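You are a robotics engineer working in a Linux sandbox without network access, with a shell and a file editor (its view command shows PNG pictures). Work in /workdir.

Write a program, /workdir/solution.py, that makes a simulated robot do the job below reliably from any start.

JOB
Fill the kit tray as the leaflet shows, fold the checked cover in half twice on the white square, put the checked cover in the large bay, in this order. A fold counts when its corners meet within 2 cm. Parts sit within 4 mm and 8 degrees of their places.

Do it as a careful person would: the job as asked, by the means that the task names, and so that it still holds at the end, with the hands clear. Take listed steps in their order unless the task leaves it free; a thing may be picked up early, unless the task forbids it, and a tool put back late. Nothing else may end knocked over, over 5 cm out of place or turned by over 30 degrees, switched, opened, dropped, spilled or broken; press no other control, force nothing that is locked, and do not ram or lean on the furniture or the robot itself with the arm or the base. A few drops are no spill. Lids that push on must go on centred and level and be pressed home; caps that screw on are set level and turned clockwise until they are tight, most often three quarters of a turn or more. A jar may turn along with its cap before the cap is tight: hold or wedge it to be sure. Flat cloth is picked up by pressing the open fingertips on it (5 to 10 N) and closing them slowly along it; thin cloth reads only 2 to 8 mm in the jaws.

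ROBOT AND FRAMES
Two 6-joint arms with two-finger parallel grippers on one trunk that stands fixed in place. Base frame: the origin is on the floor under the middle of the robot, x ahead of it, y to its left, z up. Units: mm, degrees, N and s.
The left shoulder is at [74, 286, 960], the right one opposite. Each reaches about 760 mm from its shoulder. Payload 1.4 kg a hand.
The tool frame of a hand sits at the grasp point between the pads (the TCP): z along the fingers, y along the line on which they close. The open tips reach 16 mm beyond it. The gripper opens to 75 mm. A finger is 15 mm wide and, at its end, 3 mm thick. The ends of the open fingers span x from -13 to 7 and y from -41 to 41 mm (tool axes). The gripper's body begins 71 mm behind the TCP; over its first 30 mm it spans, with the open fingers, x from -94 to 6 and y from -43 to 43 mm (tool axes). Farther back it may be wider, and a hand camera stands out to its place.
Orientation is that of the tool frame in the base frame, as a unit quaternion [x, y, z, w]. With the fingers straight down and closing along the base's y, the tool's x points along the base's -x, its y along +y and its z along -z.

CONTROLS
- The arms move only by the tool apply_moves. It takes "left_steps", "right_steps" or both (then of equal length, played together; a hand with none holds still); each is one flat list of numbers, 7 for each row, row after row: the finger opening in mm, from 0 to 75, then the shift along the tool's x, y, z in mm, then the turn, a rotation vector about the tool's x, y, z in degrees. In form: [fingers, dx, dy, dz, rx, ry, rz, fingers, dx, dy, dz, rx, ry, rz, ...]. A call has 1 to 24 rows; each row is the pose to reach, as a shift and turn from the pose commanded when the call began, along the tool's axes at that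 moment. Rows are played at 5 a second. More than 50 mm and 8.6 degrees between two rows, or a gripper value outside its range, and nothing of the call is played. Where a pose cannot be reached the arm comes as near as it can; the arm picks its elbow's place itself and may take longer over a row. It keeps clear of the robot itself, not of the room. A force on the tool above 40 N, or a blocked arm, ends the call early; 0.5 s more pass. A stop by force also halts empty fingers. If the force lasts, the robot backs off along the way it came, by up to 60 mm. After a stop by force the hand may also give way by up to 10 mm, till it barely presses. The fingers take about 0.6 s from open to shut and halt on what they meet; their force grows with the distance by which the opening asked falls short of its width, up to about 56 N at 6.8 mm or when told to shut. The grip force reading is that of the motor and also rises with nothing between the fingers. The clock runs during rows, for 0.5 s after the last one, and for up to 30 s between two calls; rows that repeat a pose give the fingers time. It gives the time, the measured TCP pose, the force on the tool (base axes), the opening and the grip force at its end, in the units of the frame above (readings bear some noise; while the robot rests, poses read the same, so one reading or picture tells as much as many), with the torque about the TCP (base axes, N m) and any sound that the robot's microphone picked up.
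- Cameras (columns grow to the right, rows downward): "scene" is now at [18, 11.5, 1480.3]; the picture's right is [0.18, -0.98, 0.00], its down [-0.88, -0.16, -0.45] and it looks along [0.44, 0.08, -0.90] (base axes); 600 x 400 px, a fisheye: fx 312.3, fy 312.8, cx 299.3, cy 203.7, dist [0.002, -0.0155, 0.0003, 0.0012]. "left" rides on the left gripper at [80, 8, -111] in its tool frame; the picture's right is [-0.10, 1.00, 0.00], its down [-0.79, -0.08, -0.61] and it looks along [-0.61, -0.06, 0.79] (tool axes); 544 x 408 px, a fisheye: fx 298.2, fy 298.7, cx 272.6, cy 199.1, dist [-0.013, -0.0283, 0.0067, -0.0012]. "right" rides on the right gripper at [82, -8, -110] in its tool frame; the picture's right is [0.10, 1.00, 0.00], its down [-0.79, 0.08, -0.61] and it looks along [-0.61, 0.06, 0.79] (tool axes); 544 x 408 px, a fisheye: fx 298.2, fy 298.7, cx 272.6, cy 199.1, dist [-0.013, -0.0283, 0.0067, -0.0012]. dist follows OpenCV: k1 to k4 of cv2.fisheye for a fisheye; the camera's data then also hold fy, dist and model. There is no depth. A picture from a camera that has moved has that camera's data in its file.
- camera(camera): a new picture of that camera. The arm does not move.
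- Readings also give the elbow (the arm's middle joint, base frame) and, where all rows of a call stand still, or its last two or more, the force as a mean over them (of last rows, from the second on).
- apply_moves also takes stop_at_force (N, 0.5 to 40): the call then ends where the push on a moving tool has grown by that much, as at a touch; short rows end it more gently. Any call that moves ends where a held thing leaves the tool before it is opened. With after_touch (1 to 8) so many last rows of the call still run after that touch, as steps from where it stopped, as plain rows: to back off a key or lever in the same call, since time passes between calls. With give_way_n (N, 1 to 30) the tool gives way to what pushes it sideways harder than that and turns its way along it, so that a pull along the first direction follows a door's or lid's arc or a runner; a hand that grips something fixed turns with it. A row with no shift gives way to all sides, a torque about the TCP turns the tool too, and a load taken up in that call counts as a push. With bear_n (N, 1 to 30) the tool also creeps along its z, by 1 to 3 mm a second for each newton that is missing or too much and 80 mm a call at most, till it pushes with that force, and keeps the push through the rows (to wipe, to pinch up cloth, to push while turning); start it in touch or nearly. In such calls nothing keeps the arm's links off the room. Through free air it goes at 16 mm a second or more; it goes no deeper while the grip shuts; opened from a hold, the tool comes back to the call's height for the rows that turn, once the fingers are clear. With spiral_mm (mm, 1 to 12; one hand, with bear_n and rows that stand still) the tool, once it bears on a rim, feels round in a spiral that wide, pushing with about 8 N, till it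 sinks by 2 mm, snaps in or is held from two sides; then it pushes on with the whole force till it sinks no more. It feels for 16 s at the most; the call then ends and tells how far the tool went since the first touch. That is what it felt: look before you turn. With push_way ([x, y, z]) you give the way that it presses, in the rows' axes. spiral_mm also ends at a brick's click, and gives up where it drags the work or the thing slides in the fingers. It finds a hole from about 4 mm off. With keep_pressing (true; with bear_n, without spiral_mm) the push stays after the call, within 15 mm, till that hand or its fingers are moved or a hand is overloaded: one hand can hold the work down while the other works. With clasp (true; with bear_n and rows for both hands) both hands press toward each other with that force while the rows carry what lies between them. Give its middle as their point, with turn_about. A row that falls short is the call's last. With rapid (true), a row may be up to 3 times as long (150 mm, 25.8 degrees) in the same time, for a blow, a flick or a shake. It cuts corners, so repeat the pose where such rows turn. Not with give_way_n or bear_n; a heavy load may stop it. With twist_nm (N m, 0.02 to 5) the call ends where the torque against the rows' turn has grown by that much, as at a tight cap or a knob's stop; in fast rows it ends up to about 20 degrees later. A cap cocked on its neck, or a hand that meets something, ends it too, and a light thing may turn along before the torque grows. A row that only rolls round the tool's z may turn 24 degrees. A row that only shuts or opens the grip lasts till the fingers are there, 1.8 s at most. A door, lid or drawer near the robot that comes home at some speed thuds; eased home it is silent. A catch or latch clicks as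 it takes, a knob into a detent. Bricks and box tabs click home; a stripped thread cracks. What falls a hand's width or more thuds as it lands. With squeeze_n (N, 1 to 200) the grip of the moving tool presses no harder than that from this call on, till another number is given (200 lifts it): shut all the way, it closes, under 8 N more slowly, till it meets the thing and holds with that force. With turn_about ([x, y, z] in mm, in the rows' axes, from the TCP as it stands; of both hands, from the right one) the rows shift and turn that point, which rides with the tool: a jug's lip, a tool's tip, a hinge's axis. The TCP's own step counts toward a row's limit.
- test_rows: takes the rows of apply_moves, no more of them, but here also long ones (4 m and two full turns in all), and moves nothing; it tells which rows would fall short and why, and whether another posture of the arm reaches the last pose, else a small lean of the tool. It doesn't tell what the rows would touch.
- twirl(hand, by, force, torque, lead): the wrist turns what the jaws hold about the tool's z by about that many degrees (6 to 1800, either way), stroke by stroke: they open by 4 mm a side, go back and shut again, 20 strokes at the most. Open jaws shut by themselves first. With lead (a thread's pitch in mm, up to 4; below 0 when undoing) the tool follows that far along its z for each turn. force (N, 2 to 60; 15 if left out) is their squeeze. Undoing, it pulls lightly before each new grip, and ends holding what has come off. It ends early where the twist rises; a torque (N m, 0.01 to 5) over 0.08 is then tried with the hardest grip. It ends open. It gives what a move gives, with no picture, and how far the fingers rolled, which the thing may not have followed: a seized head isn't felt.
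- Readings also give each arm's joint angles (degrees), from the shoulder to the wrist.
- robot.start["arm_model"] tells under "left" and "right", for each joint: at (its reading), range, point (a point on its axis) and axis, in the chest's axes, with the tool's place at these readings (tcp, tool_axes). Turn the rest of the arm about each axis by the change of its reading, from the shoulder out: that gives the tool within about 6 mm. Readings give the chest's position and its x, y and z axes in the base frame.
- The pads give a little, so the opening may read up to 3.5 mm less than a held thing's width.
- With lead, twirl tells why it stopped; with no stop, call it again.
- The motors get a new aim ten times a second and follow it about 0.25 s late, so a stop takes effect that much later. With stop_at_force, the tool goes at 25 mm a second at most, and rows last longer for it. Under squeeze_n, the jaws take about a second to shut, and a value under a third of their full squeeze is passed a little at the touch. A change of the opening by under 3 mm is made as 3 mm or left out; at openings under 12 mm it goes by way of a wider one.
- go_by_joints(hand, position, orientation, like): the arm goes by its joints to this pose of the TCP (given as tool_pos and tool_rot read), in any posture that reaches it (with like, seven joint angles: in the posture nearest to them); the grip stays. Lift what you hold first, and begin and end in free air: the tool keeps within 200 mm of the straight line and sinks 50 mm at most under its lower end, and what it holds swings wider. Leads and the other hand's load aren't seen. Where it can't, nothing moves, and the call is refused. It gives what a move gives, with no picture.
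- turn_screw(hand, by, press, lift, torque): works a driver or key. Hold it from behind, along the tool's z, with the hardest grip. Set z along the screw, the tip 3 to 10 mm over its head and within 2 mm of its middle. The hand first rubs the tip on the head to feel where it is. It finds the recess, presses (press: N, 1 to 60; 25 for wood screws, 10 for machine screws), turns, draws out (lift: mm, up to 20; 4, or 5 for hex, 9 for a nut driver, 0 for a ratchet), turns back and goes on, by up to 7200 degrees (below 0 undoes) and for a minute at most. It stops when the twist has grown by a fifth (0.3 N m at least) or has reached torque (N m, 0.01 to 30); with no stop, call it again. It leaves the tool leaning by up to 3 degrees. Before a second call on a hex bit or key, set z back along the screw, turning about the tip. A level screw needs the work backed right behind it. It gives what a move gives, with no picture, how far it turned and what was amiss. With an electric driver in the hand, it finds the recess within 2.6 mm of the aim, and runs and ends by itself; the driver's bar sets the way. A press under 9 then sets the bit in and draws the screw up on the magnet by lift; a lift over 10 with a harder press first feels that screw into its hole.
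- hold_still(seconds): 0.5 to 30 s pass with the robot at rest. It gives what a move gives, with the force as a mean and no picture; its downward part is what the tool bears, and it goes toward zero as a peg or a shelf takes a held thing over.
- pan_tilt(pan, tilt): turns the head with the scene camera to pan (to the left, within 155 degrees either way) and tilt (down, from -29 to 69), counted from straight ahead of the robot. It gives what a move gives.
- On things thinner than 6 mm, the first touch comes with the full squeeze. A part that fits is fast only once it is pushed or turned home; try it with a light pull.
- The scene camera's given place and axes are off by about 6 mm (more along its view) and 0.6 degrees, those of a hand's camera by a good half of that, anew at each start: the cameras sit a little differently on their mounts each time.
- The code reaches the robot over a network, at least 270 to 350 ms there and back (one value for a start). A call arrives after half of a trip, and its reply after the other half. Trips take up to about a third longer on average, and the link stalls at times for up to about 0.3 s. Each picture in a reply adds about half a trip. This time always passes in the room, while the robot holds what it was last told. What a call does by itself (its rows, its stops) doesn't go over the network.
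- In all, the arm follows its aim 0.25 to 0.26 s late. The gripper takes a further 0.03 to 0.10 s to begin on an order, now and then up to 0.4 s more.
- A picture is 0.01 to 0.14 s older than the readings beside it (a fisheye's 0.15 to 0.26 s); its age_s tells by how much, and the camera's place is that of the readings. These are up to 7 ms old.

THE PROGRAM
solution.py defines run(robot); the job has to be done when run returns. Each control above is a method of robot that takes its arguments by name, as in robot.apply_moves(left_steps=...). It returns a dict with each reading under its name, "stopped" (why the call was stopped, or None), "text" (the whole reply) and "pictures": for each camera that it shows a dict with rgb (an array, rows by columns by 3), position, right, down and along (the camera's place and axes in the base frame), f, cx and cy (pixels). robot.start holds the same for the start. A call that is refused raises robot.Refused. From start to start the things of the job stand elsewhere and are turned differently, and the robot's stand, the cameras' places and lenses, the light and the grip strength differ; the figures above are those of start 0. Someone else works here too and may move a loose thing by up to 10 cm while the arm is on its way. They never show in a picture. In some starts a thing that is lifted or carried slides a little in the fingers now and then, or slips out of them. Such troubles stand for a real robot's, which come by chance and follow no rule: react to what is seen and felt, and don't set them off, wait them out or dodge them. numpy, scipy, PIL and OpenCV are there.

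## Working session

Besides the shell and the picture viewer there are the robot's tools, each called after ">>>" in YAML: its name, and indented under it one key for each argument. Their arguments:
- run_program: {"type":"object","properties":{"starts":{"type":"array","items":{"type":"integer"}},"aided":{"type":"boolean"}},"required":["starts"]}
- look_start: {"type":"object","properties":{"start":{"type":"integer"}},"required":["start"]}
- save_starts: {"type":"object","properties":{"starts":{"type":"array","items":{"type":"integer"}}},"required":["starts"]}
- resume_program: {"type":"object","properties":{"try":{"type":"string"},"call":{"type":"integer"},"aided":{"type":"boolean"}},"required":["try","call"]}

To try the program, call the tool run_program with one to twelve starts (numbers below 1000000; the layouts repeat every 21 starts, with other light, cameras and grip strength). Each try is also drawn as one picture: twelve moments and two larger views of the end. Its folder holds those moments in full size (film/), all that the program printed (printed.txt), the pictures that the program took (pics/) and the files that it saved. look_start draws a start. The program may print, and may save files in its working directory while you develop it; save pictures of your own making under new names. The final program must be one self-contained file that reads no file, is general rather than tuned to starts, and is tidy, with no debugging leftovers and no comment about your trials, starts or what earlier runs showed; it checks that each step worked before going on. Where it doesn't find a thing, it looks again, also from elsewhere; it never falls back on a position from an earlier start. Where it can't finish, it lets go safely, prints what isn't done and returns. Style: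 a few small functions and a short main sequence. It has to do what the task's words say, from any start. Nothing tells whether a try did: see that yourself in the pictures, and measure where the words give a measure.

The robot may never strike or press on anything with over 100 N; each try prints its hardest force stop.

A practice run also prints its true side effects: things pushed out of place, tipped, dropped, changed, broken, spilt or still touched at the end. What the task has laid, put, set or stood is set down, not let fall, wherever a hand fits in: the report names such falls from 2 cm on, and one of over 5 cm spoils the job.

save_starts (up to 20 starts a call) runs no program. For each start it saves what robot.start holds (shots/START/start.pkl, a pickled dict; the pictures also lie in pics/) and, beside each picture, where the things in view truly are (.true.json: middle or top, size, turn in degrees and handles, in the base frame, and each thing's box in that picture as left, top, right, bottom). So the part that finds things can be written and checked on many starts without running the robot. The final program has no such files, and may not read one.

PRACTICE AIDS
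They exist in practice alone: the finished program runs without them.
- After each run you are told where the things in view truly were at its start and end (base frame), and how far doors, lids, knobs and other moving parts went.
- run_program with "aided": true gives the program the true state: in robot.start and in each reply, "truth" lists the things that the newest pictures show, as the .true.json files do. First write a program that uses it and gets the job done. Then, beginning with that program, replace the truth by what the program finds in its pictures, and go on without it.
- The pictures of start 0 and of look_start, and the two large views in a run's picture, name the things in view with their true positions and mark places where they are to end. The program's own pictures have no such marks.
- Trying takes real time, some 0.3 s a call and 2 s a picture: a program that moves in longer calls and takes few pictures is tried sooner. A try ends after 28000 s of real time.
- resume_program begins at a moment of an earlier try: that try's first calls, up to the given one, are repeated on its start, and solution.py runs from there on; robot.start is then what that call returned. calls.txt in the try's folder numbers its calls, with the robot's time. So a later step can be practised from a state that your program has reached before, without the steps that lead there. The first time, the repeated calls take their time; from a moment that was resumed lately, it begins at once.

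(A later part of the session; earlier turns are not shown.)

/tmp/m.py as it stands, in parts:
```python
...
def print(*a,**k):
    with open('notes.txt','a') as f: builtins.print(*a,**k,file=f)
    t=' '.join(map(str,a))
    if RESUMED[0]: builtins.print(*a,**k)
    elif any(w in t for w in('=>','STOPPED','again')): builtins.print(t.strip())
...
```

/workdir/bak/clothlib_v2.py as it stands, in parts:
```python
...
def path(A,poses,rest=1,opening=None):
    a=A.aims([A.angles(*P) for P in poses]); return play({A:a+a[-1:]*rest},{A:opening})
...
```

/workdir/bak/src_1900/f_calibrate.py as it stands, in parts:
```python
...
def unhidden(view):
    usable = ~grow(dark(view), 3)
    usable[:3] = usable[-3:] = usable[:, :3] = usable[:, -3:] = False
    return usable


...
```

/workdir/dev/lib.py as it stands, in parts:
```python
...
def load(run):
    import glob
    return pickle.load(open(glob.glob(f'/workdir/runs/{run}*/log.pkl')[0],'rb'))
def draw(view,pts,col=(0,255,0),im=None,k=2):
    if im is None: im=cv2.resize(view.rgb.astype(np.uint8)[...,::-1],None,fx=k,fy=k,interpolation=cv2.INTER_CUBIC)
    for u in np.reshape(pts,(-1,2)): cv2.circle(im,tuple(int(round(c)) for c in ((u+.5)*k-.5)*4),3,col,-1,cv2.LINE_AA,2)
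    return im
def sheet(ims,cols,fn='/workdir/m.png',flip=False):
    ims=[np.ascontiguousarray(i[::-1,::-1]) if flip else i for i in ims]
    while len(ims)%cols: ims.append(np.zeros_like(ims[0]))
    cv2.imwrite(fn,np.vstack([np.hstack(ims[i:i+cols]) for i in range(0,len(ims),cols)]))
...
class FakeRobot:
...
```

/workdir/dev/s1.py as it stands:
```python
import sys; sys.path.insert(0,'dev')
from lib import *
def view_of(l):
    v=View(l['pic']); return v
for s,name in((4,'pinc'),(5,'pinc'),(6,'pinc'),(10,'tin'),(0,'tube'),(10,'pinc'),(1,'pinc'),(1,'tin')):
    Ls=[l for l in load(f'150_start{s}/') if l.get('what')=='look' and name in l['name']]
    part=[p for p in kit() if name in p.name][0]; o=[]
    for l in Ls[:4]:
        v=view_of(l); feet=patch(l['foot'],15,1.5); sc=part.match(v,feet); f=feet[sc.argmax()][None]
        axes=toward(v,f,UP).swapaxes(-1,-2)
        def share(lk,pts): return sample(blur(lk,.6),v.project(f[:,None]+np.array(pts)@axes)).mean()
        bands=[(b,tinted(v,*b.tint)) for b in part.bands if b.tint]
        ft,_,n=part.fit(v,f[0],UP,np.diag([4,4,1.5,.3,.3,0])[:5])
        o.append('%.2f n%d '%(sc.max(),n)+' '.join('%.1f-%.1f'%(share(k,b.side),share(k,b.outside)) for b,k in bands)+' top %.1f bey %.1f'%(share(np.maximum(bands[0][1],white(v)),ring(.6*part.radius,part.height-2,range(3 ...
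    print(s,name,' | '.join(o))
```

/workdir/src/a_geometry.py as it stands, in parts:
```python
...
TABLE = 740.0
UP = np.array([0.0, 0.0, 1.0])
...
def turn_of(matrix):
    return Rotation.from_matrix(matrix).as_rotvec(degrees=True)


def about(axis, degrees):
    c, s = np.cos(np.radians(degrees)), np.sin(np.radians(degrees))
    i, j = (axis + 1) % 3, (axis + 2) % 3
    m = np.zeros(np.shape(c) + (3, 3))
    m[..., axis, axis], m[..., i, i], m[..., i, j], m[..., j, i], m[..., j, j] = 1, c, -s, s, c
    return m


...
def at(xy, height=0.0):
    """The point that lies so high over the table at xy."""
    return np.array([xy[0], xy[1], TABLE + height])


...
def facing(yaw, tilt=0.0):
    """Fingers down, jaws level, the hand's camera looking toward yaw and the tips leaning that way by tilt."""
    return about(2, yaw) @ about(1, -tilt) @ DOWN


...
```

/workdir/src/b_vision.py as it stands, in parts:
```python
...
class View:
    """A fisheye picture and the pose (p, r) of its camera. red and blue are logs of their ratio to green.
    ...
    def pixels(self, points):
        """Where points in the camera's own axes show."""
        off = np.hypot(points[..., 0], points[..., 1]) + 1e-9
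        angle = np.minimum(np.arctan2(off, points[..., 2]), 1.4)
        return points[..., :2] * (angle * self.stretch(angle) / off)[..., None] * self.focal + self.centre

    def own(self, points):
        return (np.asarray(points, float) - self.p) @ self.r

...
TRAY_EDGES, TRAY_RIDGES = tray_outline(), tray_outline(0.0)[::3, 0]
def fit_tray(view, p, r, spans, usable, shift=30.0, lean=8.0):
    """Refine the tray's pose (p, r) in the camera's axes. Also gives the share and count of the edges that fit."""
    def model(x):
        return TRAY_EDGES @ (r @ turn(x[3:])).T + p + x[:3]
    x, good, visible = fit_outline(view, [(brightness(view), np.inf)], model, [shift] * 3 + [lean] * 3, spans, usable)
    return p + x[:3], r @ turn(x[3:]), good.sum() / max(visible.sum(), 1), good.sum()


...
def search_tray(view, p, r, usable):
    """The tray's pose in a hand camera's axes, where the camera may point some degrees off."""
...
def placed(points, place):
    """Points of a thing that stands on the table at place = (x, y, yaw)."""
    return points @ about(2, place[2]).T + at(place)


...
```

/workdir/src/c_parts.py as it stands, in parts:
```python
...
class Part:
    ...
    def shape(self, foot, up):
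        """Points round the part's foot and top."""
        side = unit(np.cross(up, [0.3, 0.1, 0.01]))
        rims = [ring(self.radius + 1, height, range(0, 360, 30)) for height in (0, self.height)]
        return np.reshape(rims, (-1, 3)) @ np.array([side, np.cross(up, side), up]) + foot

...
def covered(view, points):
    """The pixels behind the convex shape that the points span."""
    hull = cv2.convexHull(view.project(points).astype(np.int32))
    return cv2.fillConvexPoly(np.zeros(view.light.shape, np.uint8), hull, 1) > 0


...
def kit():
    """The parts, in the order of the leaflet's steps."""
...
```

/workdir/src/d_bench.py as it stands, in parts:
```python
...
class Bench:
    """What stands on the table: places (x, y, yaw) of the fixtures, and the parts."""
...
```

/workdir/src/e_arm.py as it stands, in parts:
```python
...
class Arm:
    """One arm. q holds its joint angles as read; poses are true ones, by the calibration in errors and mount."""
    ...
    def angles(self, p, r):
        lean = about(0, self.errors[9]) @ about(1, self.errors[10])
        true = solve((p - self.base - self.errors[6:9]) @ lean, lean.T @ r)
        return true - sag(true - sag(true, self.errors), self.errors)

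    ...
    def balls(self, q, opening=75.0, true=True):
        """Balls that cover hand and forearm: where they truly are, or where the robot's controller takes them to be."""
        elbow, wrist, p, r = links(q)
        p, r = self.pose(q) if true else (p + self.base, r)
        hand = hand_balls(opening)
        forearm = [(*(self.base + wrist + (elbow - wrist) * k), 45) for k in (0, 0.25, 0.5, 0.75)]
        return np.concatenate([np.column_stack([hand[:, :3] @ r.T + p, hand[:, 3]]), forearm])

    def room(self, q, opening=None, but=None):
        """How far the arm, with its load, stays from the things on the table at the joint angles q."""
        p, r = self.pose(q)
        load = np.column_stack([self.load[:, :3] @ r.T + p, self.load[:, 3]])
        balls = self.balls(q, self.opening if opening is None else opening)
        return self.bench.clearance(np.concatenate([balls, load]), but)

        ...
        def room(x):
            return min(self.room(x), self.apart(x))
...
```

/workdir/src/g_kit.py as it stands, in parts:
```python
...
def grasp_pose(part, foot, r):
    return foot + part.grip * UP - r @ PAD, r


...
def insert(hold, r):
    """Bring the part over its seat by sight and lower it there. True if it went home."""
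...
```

```bash
cd /workdir; sed -i "s|return pickle.load(open(glob.glob(f'/workdir/runs/{run}\*/log.pkl')\[0\],'rb'))|return pickle.load(open((glob.glob(f'/workdir/runs/{run}/log.pkl') or glob.glob(f'/workdir/runs/{run}*/log.pkl'))[0],'rb'))|" dev/lib.py; python3 dev/s1.py
```

```text
4 pinc 0.54 n97 0.4-0.0 0.9-0.0 top 0.7 bey 0.0 wb 0.52 -0.20 | 0.41 n66 0.3-0.0 1.0-0.0 top 0.3 bey 0.0 wb 0.49 -0.19 | 0.54 n103 0.4-0.0 0.9-0.0 top 0.7 bey 0.0 wb 0.52 -0.20 | 0.44 n73 0.4-0.0 1.0-0.0 top 0.3 bey 0.0 wb 0.49 -0.19
5 pinc 0.30 n53 0.6-0.0 0.6-0.0 top 0.1 bey 0.0 wb 0.44 -0.16 | 0.35 n57 0.5-0.1 0.7-0.0 top 0.3 bey 0.0 wb 0.44 -0.16 | 0.13 n17 0.3-0.2 0.6-0.2 top 0.0 bey 0.0 wb 0.45 -0.15 | 0.30 n37 0.3-0.0 0.9-0.0 top 0.0 bey 0.0 wb 0.45 -0.17
6 pinc 0.44 n56 0.5-0.0 0.7-0.0 top 0.5 bey 0.0 wb 0.45 -0.14 | 0.32 n103 0.4-0.0 0.9-0.0 top 0.0 bey 0.0 wb 0.44 -0.14 | 0.39 n71 0.6-0.0 1.0-0.0 top 0.0 bey 0.0 wb 0.44 -0.14 | 0.41 n56 0.5-0.0 0.7-0.0 top 0.3 bey 0.0 wb 0.45 -0.14
10 tin 0.99 n40 1.0-0.0 top 1.0 bey 0.0 wb 0.41 -0.16 | 0.99 n77 1.0-0.0 top 1.0 bey 0.0 wb 0.40 -0.15 | 0.24 n21 0.5-0.0 top 0.0 bey 0.0 wb 0.39 -0.14 | 0.99 n38 1.0-0.0 top 1.0 bey 0.0 wb 0.41 -0.16
0 tube 0.92 n110 0.9-0.0 top 1.0 bey 0.0 wb 0.37 -0.15 | 0.95 n108 1.0-0.0 top 1.0 bey 0.0 wb 0.36 -0.15 | 0.28 n11 0.6-0.2 top 0.1 bey 0.0 wb 0.37 -0.15 | 0.28 n28 0.7-0.2 top 0.1 bey 0.0 wb 0.37 -0.15
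10 pinc 0.68 n84 0.8-0.0 0.9-0.0 top 0.7 bey 0.0 wb 0.38 -0.14 | 0.58 n117 0.7-0.0 1.0-0.0 top 0.4 bey 0.0 wb 0.40 -0.14 | 0.57 n131 0.7-0.0 1.0-0.0 top 0.4 bey 0.0 wb 0.41 -0.14 | 0.59 n130 0.8-0.0 1.0-0.0 top 0.3 bey 0.0 wb 0.41 -0.14
1 pinc 0.70 n81 0.8-0.0 1.0-0.0 top 0.6 bey 0.0 wb 0.48 -0.21 | 0.61 n123 0.8-0.0 1.0-0.0 top 0.3 bey 0.0 wb 0.48 -0.20 | 0.65 n123 0.8-0.0 1.0-0.0 top 0.5 bey 0.0 wb 0.48 -0.20
1 tin 0.98 n80 1.0-0.0 top 1.0 bey 0.0 wb 0.48 -0.21 | 0.98 n80 1.0-0.0 top 1.0 bey 0.0 wb 0.48 -0.21 | 1.00 n73 1.0-0.0 top 1.0 bey 0.0 wb 0.49 -0.21 | 0.98 n80 1.0-0.0 top 1.0 bey 0.0 wb 0.48 -0.21
```

```bash
cd /workdir; cat >> dev/lib.py <<'E'
def state(run,name):
    S=pickle.load(open(f'/workdir/runs/{run}/state_{name}.pkl','rb')); rb=FakeRobot()
    b=Bench(rb); b.__dict__.update(S['bench']); b.parts=kit()
    for p,v in zip(b.parts,S['parts']): p.foot,p.up,p.lettering=v
    for p,v in zip(b.parts,S['seated']): p.seated=v
    for d in S['arms']:
        A=Arm.__new__(Arm); A.__dict__.update(d); A.robot,A.bench=rb,b; b.arms.append(A)
    return b
E
cat > dev/s2.py <<'E'
import sys; sys.path.insert(0,'dev')
from lib import *
b=state('150_start18','pincushion'); part=b.parts[4]; print(part.foot,b.leaflet,[p.foot for p in b.parts[5:]]); A=b.arms[1]; print(A.errors)
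for t in (44,48,52,56,60,64):
    o=[]
    for y in (-10,0,10,20,30,40):
        p,r=grasp_pose(part,part.foot,facing(y,t)); q=A.angles(p,r); h=A.angles(p+60*UP,r)
        bl=A.balls(q,68); o.append('%d:%3.0f/%3.0f t%3.0f r%3.0f'%(y,q[2],h[2],(bl[:,2]-bl[:,3]).min()-TABLE,A.room(q,68,part)))
    print(t,' | '.join(o))
E
python3 dev/s2.py; python3 - <<'E'
import sys; sys.path.insert(0,'/workdir/dev')
from lib import *
for l in load('150_start11'):
    if 'trayfit' in l: print(l['name'][:6],'%.2f'%l['trayfit']['share'],l['trayfit']['count'],l['trayfit']['off'].round(1),end=' | ')
Ls=[l for l in load('150_start11') if 'trayfit' in l and 'tube' in l['name']]
l=Ls[0]; v=View(l['pic']); cv2.imwrite('m.png',np.ascontiguousarray(v.rgb.astype(np.uint8)[::-1,::-1,::-1]))
E
sed -n 126,215p src/b_vision.py
```

```text
[ 729.15 -133.93  740.  ] [699. 146.   9.] [array([ 502.65, -247.43,  740.  ])]
[ -0.4   -0.48  -0.36  -5.52   1.54  -3.27 -29.65  -8.84   2.87  -0.09  -0.14   0.64   0.54   0.57   0.64   0.09  -0.17   0.1 ]
44 -10: 14/ 14 t 11 r 11 | 0: 14/ 14 t 11 r 11 | 10: 14/ 14 t 11 r 11 | 20: 14/ 14 t 11 r  7 | 30: 14/ 14 t 11 r  7 | 40: 14/ 14 t 11 r  7
48 -10: 14/ 14 t 12 r  4 | 0: 14/ 14 t 12 r  7 | 10: 14/ 14 t 12 r 11 | 20: 14/ 14 t 12 r  7 | 30: 14/ 14 t 12 r 12 | 40: 14/ 14 t 12 r 12
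52 -10: 14/ 14 t  8 r  2 | 0: 14/ 14 t  8 r  5 | 10: 14/ 14 t  8 r  8 | 20: 14/ 14 t  8 r  8 | 30: 14/ 14 t  8 r  8 | 40: 14/ 14 t  8 r  8
56 -10: 14/ 14 t -3 r -3 | 0: 14/ 14 t -3 r -3 | 10: 14/ 14 t -4 r -4 | 20: 14/ 14 t -4 r -4 | 30: 14/ 14 t -3 r -3 | 40: 14/ 14 t -3 r -3
60 -10: 14/ 14 t-14 r-14 | 0: 24/ 26 t-15 r-15 | 10: 32/ 34 t-15 r-15 | 20: 32/ 33 t-15 r-15 | 30: 19/ 22 t-15 r-15 | 40: 14/ 14 t-14 r-14
64 -10: 20/ 26 t-26 r-26 | 0: 38/ 40 t-26 r-26 | 10: 42/ 45 t-26 r-26 | 20: 42/ 44 t-26 r-26 | 30: 36/ 39 t-26 r-26 | 40: 14/ 17 t-26 r-26
pink s 1.00 151 [-1.1 -0.8 -1. ] | pink s 0.89 157 [-0.2 -0.6 -0. ] | pink s 0.92 155 [ 0.1 -0.3 -0.3] | pink s 0.99 142 [-0.6 -0.3 -0. ] | teal s 0.86 192 [-2.  -1.1 -1.1] | teal s 0.89 260 [-1.6 -1.5 -0.7] | teal s 0.88 264 [-1.7 -0.9 -0.4] | teal s 0.86 260 [-1.2 -1.4 -0.4] | teal s 0.88 260 [-1.4 -0.8 -0.2] | teal s 0.87 169 [-1.4 -0.8 -0.7] | needle 0.26 100 [-2.2 -0.7 -0.3] | needle 0.25 98 [-1.6 -0.6 -0.6] | needle 0.26 100 [-2.4 -0.3 -0.5] | needle 0.25 97 [-2.6 -0.4 -0.4] | needle 0.25 95 [-5.1 -0.3 -0.5] | needle 0.25 95 [-2.6 -0.3 -0.4] | needle 0.24 94 [-2.6 -0.6 -0.6] | needle 0.26 99 [-2.7 -0.8 -0.4] |     fall = profile[:, :-2] - profile[:, 2:]
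    best = fall[:, 1:-1].argmax(1) + 1
    before, peak, after = fall[rows, best - 1], fall[rows, best], fall[rows, best + 1]
    offset = steps[best + 1] + 0.25 * (before - after) / np.minimum(before - 2 * peak + after, -1e-6)
    visible = sample(usable, start[None])[0] > 0.99
    return start + across * offset[:, None], across, visible & (peak >= np.maximum(before, after)) & (peak > 0.02), visible


def fit_outline(view, shades, model, spread, spans, usable):
    """Fit the numbers of model, zero to within spread, to the edges. Gives them and each sample's fit and sight.

    shades holds images, each with the count of samples that show in it."""
    x = np.zeros(len(spread))
    usable = usable.astype(np.float32)
    for span in spans:
        targets, across, found, visible = edge_points(view, shades, model(x), span, usable)

        def misses(y):
            return ((view.pixels(model(y)[:, 0]) - targets) * across).sum(1)
        slopes = np.stack([(misses(x + 0.01 * e) - misses(x)) / 0.01 for e in np.eye(len(x))], 1)
        for _ in range(4):
            miss = misses(x)
            weights = found / (1 + (miss / (0.25 * span)) ** 2) / span ** 2
            prior = 1 / np.array(spread, float) ** 2
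            x = x - np.linalg.solve(slopes.T @ (slopes * weights[:, None]) + np.diag(prior),
                                    slopes.T @ (weights * miss) + prior * x)
    return x, found & (abs(misses(x)) < 0.8), visible


def brightness(view):
    light = view.soft[..., 1] ** 1.5
    return light / (1.5 * blur(light, 12) + 10)


# ---------------------------------------------------------------- the tray

TRAY_HALF = np.array([100.0, 163.0])
WALL_TOP, CUP_TOP, PEG_TOP, FLOOR = 26.0, 19.0, 36.0, 5.0
WALLS = [((-98, -161), (-98, 161)), ((98, -161), (98, 161)), ((-98, -161), (98, -161)), ((-98, 161), (98, 161)),
         ((-98, 31), (98, 31))]
CUPS = [((0, 66), 13.8), ((-64, 66), 27.1), ((-64, 128), 24.95)]
PEGS = [(64, 128), (64, 66), (0, 128)]
BAY = np.array([0.0, -65.0, 0.0])


def tray_outline(half=2.0):
    """Both edges of the light tops of the walls and cups, about the tray's middle on the table."""
    parts = []
    for a, b in WALLS:
        a, b = np.array([*a, WALL_TOP]), np.array([*b, WALL_TOP])
        along = unit(b - a)
        for side in (np.cross(UP, along), -np.cross(UP, along)):
            parts.append(straight(a + 4 * along + half * side, b - 4 * along + half * side, side))
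    for centre, radius in CUPS:
        parts += [circle([*centre, CUP_TOP], radius + s * half, s) for s in (1, -1)]
    return np.concatenate(parts)


TRAY_EDGES, TRAY_RIDGES = tray_outline(), tray_outline(0.0)[::3, 0]


def fit_tray(view, p, r, spans, usable, shift=30.0, lean=8.0):
    """Refine the tray's pose (p, r) in the camera's axes. Also gives the share and count of the edges that fit."""
    def model(x):
        return TRAY_EDGES @ (r @ turn(x[3:])).T + p + x[:3]
    x, good, visible = fit_outline(view, [(brightness(view), np.inf)], model, [shift] * 3 + [lean] * 3, spans, usable)
    return p + x[:3], r @ turn(x[3:]), good.sum() / max(visible.sum(), 1), good.sum()


def ridges(view, width):
    light = np.log(view.soft[..., 1] + 10)
    return np.minimum(cv2.morphologyEx(light, cv2.MORPH_TOPHAT, disc(width)), 0.2) * wood(view)


def search_tray(view, p, r, usable):
    """The tray's pose in a hand camera's axes, where the camera may point some degrees off."""
    ridge = blur(ridges(view, 5) * usable, 2.5)
    grid = np.arange(-9, 9.1, 0.75)
    guesses = []
    for roll in np.arange(-7.5, 7.6, 1.5):
        spins = turn([(a, b, roll) for a in grid for b in grid])
        scores = sample(ridge, view.pixels((TRAY_RIDGES @ r.T + p) @ spins.transpose(0, 2, 1))).sum(1)
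        guesses += [(scores[i], spins[i]) for i in np.argsort(-scores)[:1]]
    guesses.sort(key=lambda guess: -guess[0])
    fits = [fit_tray(view, spin @ p, spin @ r, (6, 5, 4, 3, 2, 2), usable) for _, spin in guesses[:3]]
    return max(fits, key=lambda fit: fit[3])


# ---------------------------------------------------------------- the table as the head sees it
```

View /workdir/m.png

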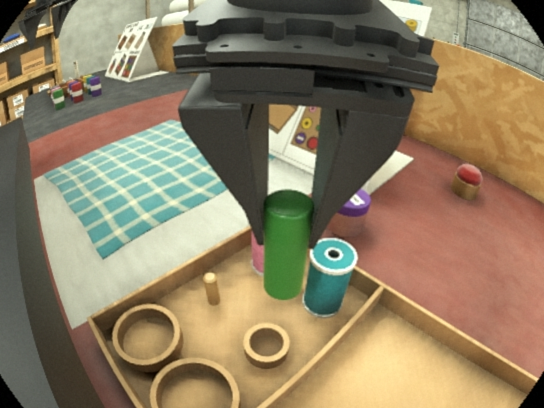

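```bash
cd /workdir; cat > dev/s3.py <<'E'
import sys; sys.path.insert(0,'dev')
from lib import *
Ls=[l for l in load('150_start11') if 'trayfit' in l and 'tube' in l['name']]
l=Ls[0]; v=View(l['pic']); part=kit()[2]; tray=l['tray']; us=unhidden(v)&~covered(v,part.shape(l['foot'],l['up']))
p0,r0=v.own(at(tray)),v.r.T@about(2,tray[2])
def rep(tag,f): print(tag,'%.2f'%f[2],f[3],(v.p+v.r@(f[0]+f[1]@part.seat)-placed(part.seat,tray)).round(1),turn_of(v.r@f[1]@about(2,-tray[2])).round(1)); return f
f=rep('now',fit_tray(v,p0,r0,(8,6,4,3,2,2),us,5.,.7)); im=draw(v,v.pixels(TRAY_EDGES[:,0]@f[1].T+f[0]),k=1); im=draw(v,v.pixels(TRAY_RIDGES@r0.T+p0),(0,0,255),im,k=1)
rep('loose',fit_tray(v,p0,r0,(12,10,8,6,4,3,2,2),us,8.,2))
t=time.time(); f=rep('search',search_tray(v,p0,r0,us)); print(time.time()-t)
sheet([im,draw(v,v.pixels(TRAY_EDGES[:,0]@f[1].T+f[0]),k=1)],2,flip=True)
b=state('150_start11','ready'); print(b.arms[1].errors,b.tray)
E
python3 dev/s3.py; cat src/f_calibrate.py
```

```text
now 0.26 103 [-2.2 -0.8 -0.3] [-0.   0.1  0.1]
loose 0.92 352 [-12.6  -0.7  -0.6] [-0.  -0.2  0. ]
search 0.92 352 [-12.6  -0.7  -0.6] [-0.  -0.2  0. ]
0.2801971435546875
[-0.44 -0.11 -0.24 -2.4   0.61  1.73 -7.57 15.09  0.   -0.24 -0.71  0.59  0.59  0.64  0.7  -0.25 -0.33  0.17] [ 277.   -113.19   -0.12]


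# ---------------------------------------------------------------- calibration

def lookouts(arm, tray, count=9):
    """Joint angles, as unlike as can be, from which the hand's camera sees the tray from a safe height."""
    dice = np.random.default_rng(0)
    options = []
    for _ in range(1500):
        r = facing(dice.uniform(-120, 120), dice.uniform(-10, 35)) @ about(0, dice.uniform(-12, 12))
        camera = placed(np.array([0, 50, 20]), tray) - r @ [-0.45, 0, 0.89] * dice.uniform(200, 380)
        p = camera - r @ arm.mount[0]
        farthest = tray[0] + (200 if p[1] < tray[1] - 80 else 110)
        if 875 < p[2] < 1050 and 270 < p[0] < farthest and camera[0] > 220 and camera[2] > 905:
            options.append(arm.angles(p, r))
    options = np.array([q for q in options if in_range(q, 12)])
    scaled = options * [2.5, 1, 1, 0.7, 0.7, 0.4]
    chosen = [norm(scaled - scaled.mean(0)).argmin()]
    while len(chosen) < count:
        chosen.append(norm(scaled[:, None] - scaled[chosen]).min(1).argmax())
    route = [chosen.pop(0)]
    while chosen:
        route.append(chosen.pop(norm(options[chosen] - options[route[-1]]).argmin()))
    return options[route]


def fit_errors(arm, sights, tray):
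    """Set the arm's errors so that its camera sees the tray where it did. Gives the misses, in mm."""
    def misses(errors):
        arm.errors = errors
        rows = []
        for q, (p, r) in sights:
            camera, axes = arm.camera_pose(q)
            rows.append([*camera + axes @ p - at(tray), *5 * turn_of(axes @ r @ about(2, -tray[2]))])
        return np.array(rows)
    fit = least_squares(lambda e: np.concatenate([misses(e).ravel() / 0.7, (e - USUAL_ERRORS) / ERROR_SPREAD]),
                        arm.errors, loss='soft_l1', x_scale=ERROR_SPREAD, ftol=1e-4)
    return norm(misses(fit.x))


def calibrate(arm, tray):
    """Learn the arm's errors and its camera's mount from several looks at the tray. True if they agree."""
    sights, shots = [], []
    for q in lookouts(arm, tray):
        arm.travel(q, rest=3)
        view = arm.look()
        shots.append(view.rgb)
        p, r, share, count = search_tray(view, view.own(at(tray)), view.r.T @ about(2, tray[2]), unhidden(view))
        if share > 0.6 and count > 200:
            sights.append((arm.q, (p, r)))
            fit_errors(arm, sights, tray)
    view.light = blur(np.percentile(shots, 75, axis=0).max(2), 0.7)
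    mount, share = fit_mount(view, *arm.mount, 75.0)
    if len(sights) < 6 or share < 0.6:
        return False
    arm.mount = mount, arm.mount[1]
    return np.sort(fit_errors(arm, sights, tray))[-2] < 3.5
```

View /workdir/m.png

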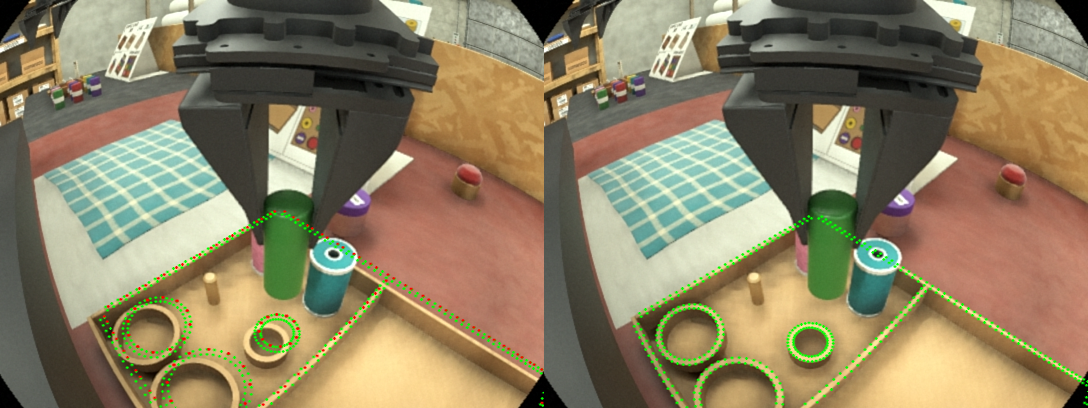

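```bash
cd /workdir; wc -l src/*.py; cat src/d_bench.py
```

```text
  111 src/a_geometry.py
  320 src/b_vision.py
   68 src/c_cover.py
  136 src/c_parts.py
  110 src/d_bench.py
  252 src/e_arm.py
   57 src/f_calibrate.py
  270 src/g_kit.py
  372 src/h_cloth.py
  105 src/z_main.py
 1801 total


# ---------------------------------------------------------------- keeping clear

def finger(opening, side, depths=(15.5, 11, 6, 0, -6, -13, -21, -29, -37, -44, -62)):
    """Points on one finger, in the tool's axes."""
    levels, back, thick = np.array([[-62, -44, -37, -13, 15.5], [-94, -94, -46, -28, -8], [20.3, 20.3, 17, 7.4, 2.8]])
    return np.array([(x, side * (opening / 2 + t), z) for z in depths for t in (0, np.interp(z, levels, thick))
                     for x in np.linspace(np.interp(z, levels, back), 7, 4)])


@lru_cache
def hand_balls(opening):
    """Balls (x, y, z, radius) that cover the fingers, the gripper's body and its camera, in the tool's axes."""
    balls = [(*point, 0) for side in (1, -1) for point in finger(opening, side)]
    balls += [(x, y, z, 10) for x in (-84, -60, -30, -4) for y in (-33, 0, 33) for z in (-68, -95)]
    balls += [(x, 0, -130, 14) for x in (15, 38, 61)]
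    return np.array(balls + [(-44, 0, -125, 42), (-44, 0, -166, 40), (92, 0, -123, 23)], float)


def gap_between(a, b):
    return (cdist(a[:, :3], b[:, :3]) - a[:, 3:] - b[:, 3]).min()


class Bench:
    """What stands on the table: places (x, y, yaw) of the fixtures, and the parts."""

    def __init__(self, robot):
        self.robot, self.head_error = robot, np.zeros(6)
        self.tray = self.square = self.leaflet = None
        self.parts, self.arms = kit(), []

    def look(self, park=True):
        """The head's view of the table, with the arms out of its way."""
        for arm in self.arms * park:
            arm.park()
        view = View(self.robot.camera(camera='scene')['pictures']['scene'])
        view.p, view.r = view.p + self.head_error[:3], turn(self.head_error[3:]) @ view.r
        return view

    def survey(self):
        """Look where the tray and the parts stand now."""
        view = self.look()
        self.tray = place_tray(view)
        cover, _ = scan_shape(view, teal(view), ~teal(view), rectangle(150, 150), self.square - [132, 132, 42],
                              self.square + [132, 132, 42], (12, 12, 6))
        self.cover, self.view = placed(rectangle(158, 158), cover), view
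        for part in self.parts:
            part.seated = part.seated and part.match(view, patch(self.seat(part), 4, 2)).max() > 0.1
            if part.seated:
                part.foot = self.seat(part)
            elif not self.spot(view, part, self.ground()):
                part.foot = None

    def ground(self):
        """Points all over the table where parts may stand."""
        feet = patch(placed(np.array([150, -280, 0]), self.square), 520, 5)
        return feet[(feet[:, 0] > self.square[0] - 230) & (feet[:, 0] < self.leaflet[0] + 130)]

    def spot(self, view, part, feet):
        """Find the part on or near one of feet."""
        pictures = LEAFLET + 0.12 * np.roll(LEAFLET, 2, 0) * [1, -1, 1] - 0.12 * LEAFLET
        usable = ~covered(view, placed(pictures, self.leaflet))
        if 'teal' in part.name:
            usable &= ~covered(view, self.cover)
        feet = self.grounded(feet)
        feet = patch(feet[part.match(view, feet, UP, usable).argmax()], 6, 1.5)
        scores = part.match(view, feet, UP, usable)
        NOTE('spot', None, part=part, score=scores.max(), foot=feet[scores.argmax()])
        if scores.max() < 0.3:
            return False
        foot = feet[scores.argmax()]
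        if norm(foot - view.p) < 400:
            foot = part.fit(view, foot, UP, np.diag([4, 4, 1.5, 0.3, 0.3, 0])[:5])[0]
        if part.foot is None or norm(foot - part.foot) > 12:
            part.lettering = None
        part.foot, part.up = foot, UP
        return True

    def grounded(self, points):
        """The points, brought to the level of the table or of the tray's floor."""
        within = (abs((points - at(self.tray)) @ about(2, self.tray[2]))[:, :2] < TRAY_HALF).all(1)
        return np.column_stack([points[:, :2], TABLE + FLOOR * within])

    def seat(self, part):
        return placed(part.seat, self.tray)

    def posts(self, but):
        """Upright obstacles as rows (x, y of one end, x, y of the other, radius, height)."""
        shapes = [(a, b, 2, WALL_TOP) for a, b in WALLS] + [(c, c, radius + 2, CUP_TOP) for c, radius in CUPS]
        shapes += [(c, c, 5, PEG_TOP) for c in PEGS]
        posts = [(*placed(np.array([*a, 0]), self.tray)[:2], *placed(np.array([*b, 0]), self.tray)[:2], *size)
                 for a, b, *size in shapes]
        return np.array(posts + [part.post() for part in self.parts if part is not but and part.foot is not None], float)

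    def clearance(self, balls, but=None):
        """The least room that the balls leave to the table and all on it but one part."""
        points, radii = balls[:, :3] - TABLE * UP, balls[:, 3]
        room = points[:, 2]
        if self.tray is not None:
            posts = self.posts(but)
            offset, span = points[:, None, :2] - posts[:, :2], posts[:, 2:4] - posts[:, :2]
            share = np.clip((offset * span).sum(2) / ((span * span).sum(1) + 1e-9), 0, 1)
            beside, above = norm(offset - share[..., None] * span) - posts[:, 4], points[:, 2:] - posts[:, 5]
            gaps = np.where((beside > 0) & (above > 0), np.hypot(beside, above), np.maximum(beside, above))
            own = (balls[:, :3] - at(self.leaflet)) @ about(2, self.leaflet[2])
            front = (own - LEAFLET[0]) @ unit(np.cross(LEAFLET[3] - LEAFLET[0], [0, 1, 0]))
            stand = np.max([front, abs(own[:, 1]) - LEAFLET[1, 1], own[:, 2] - LEAFLET[2, 2]], 0)
            room = np.min([room, gaps.min(1), stand - 8], 0)
        return (room - radii).min()
```

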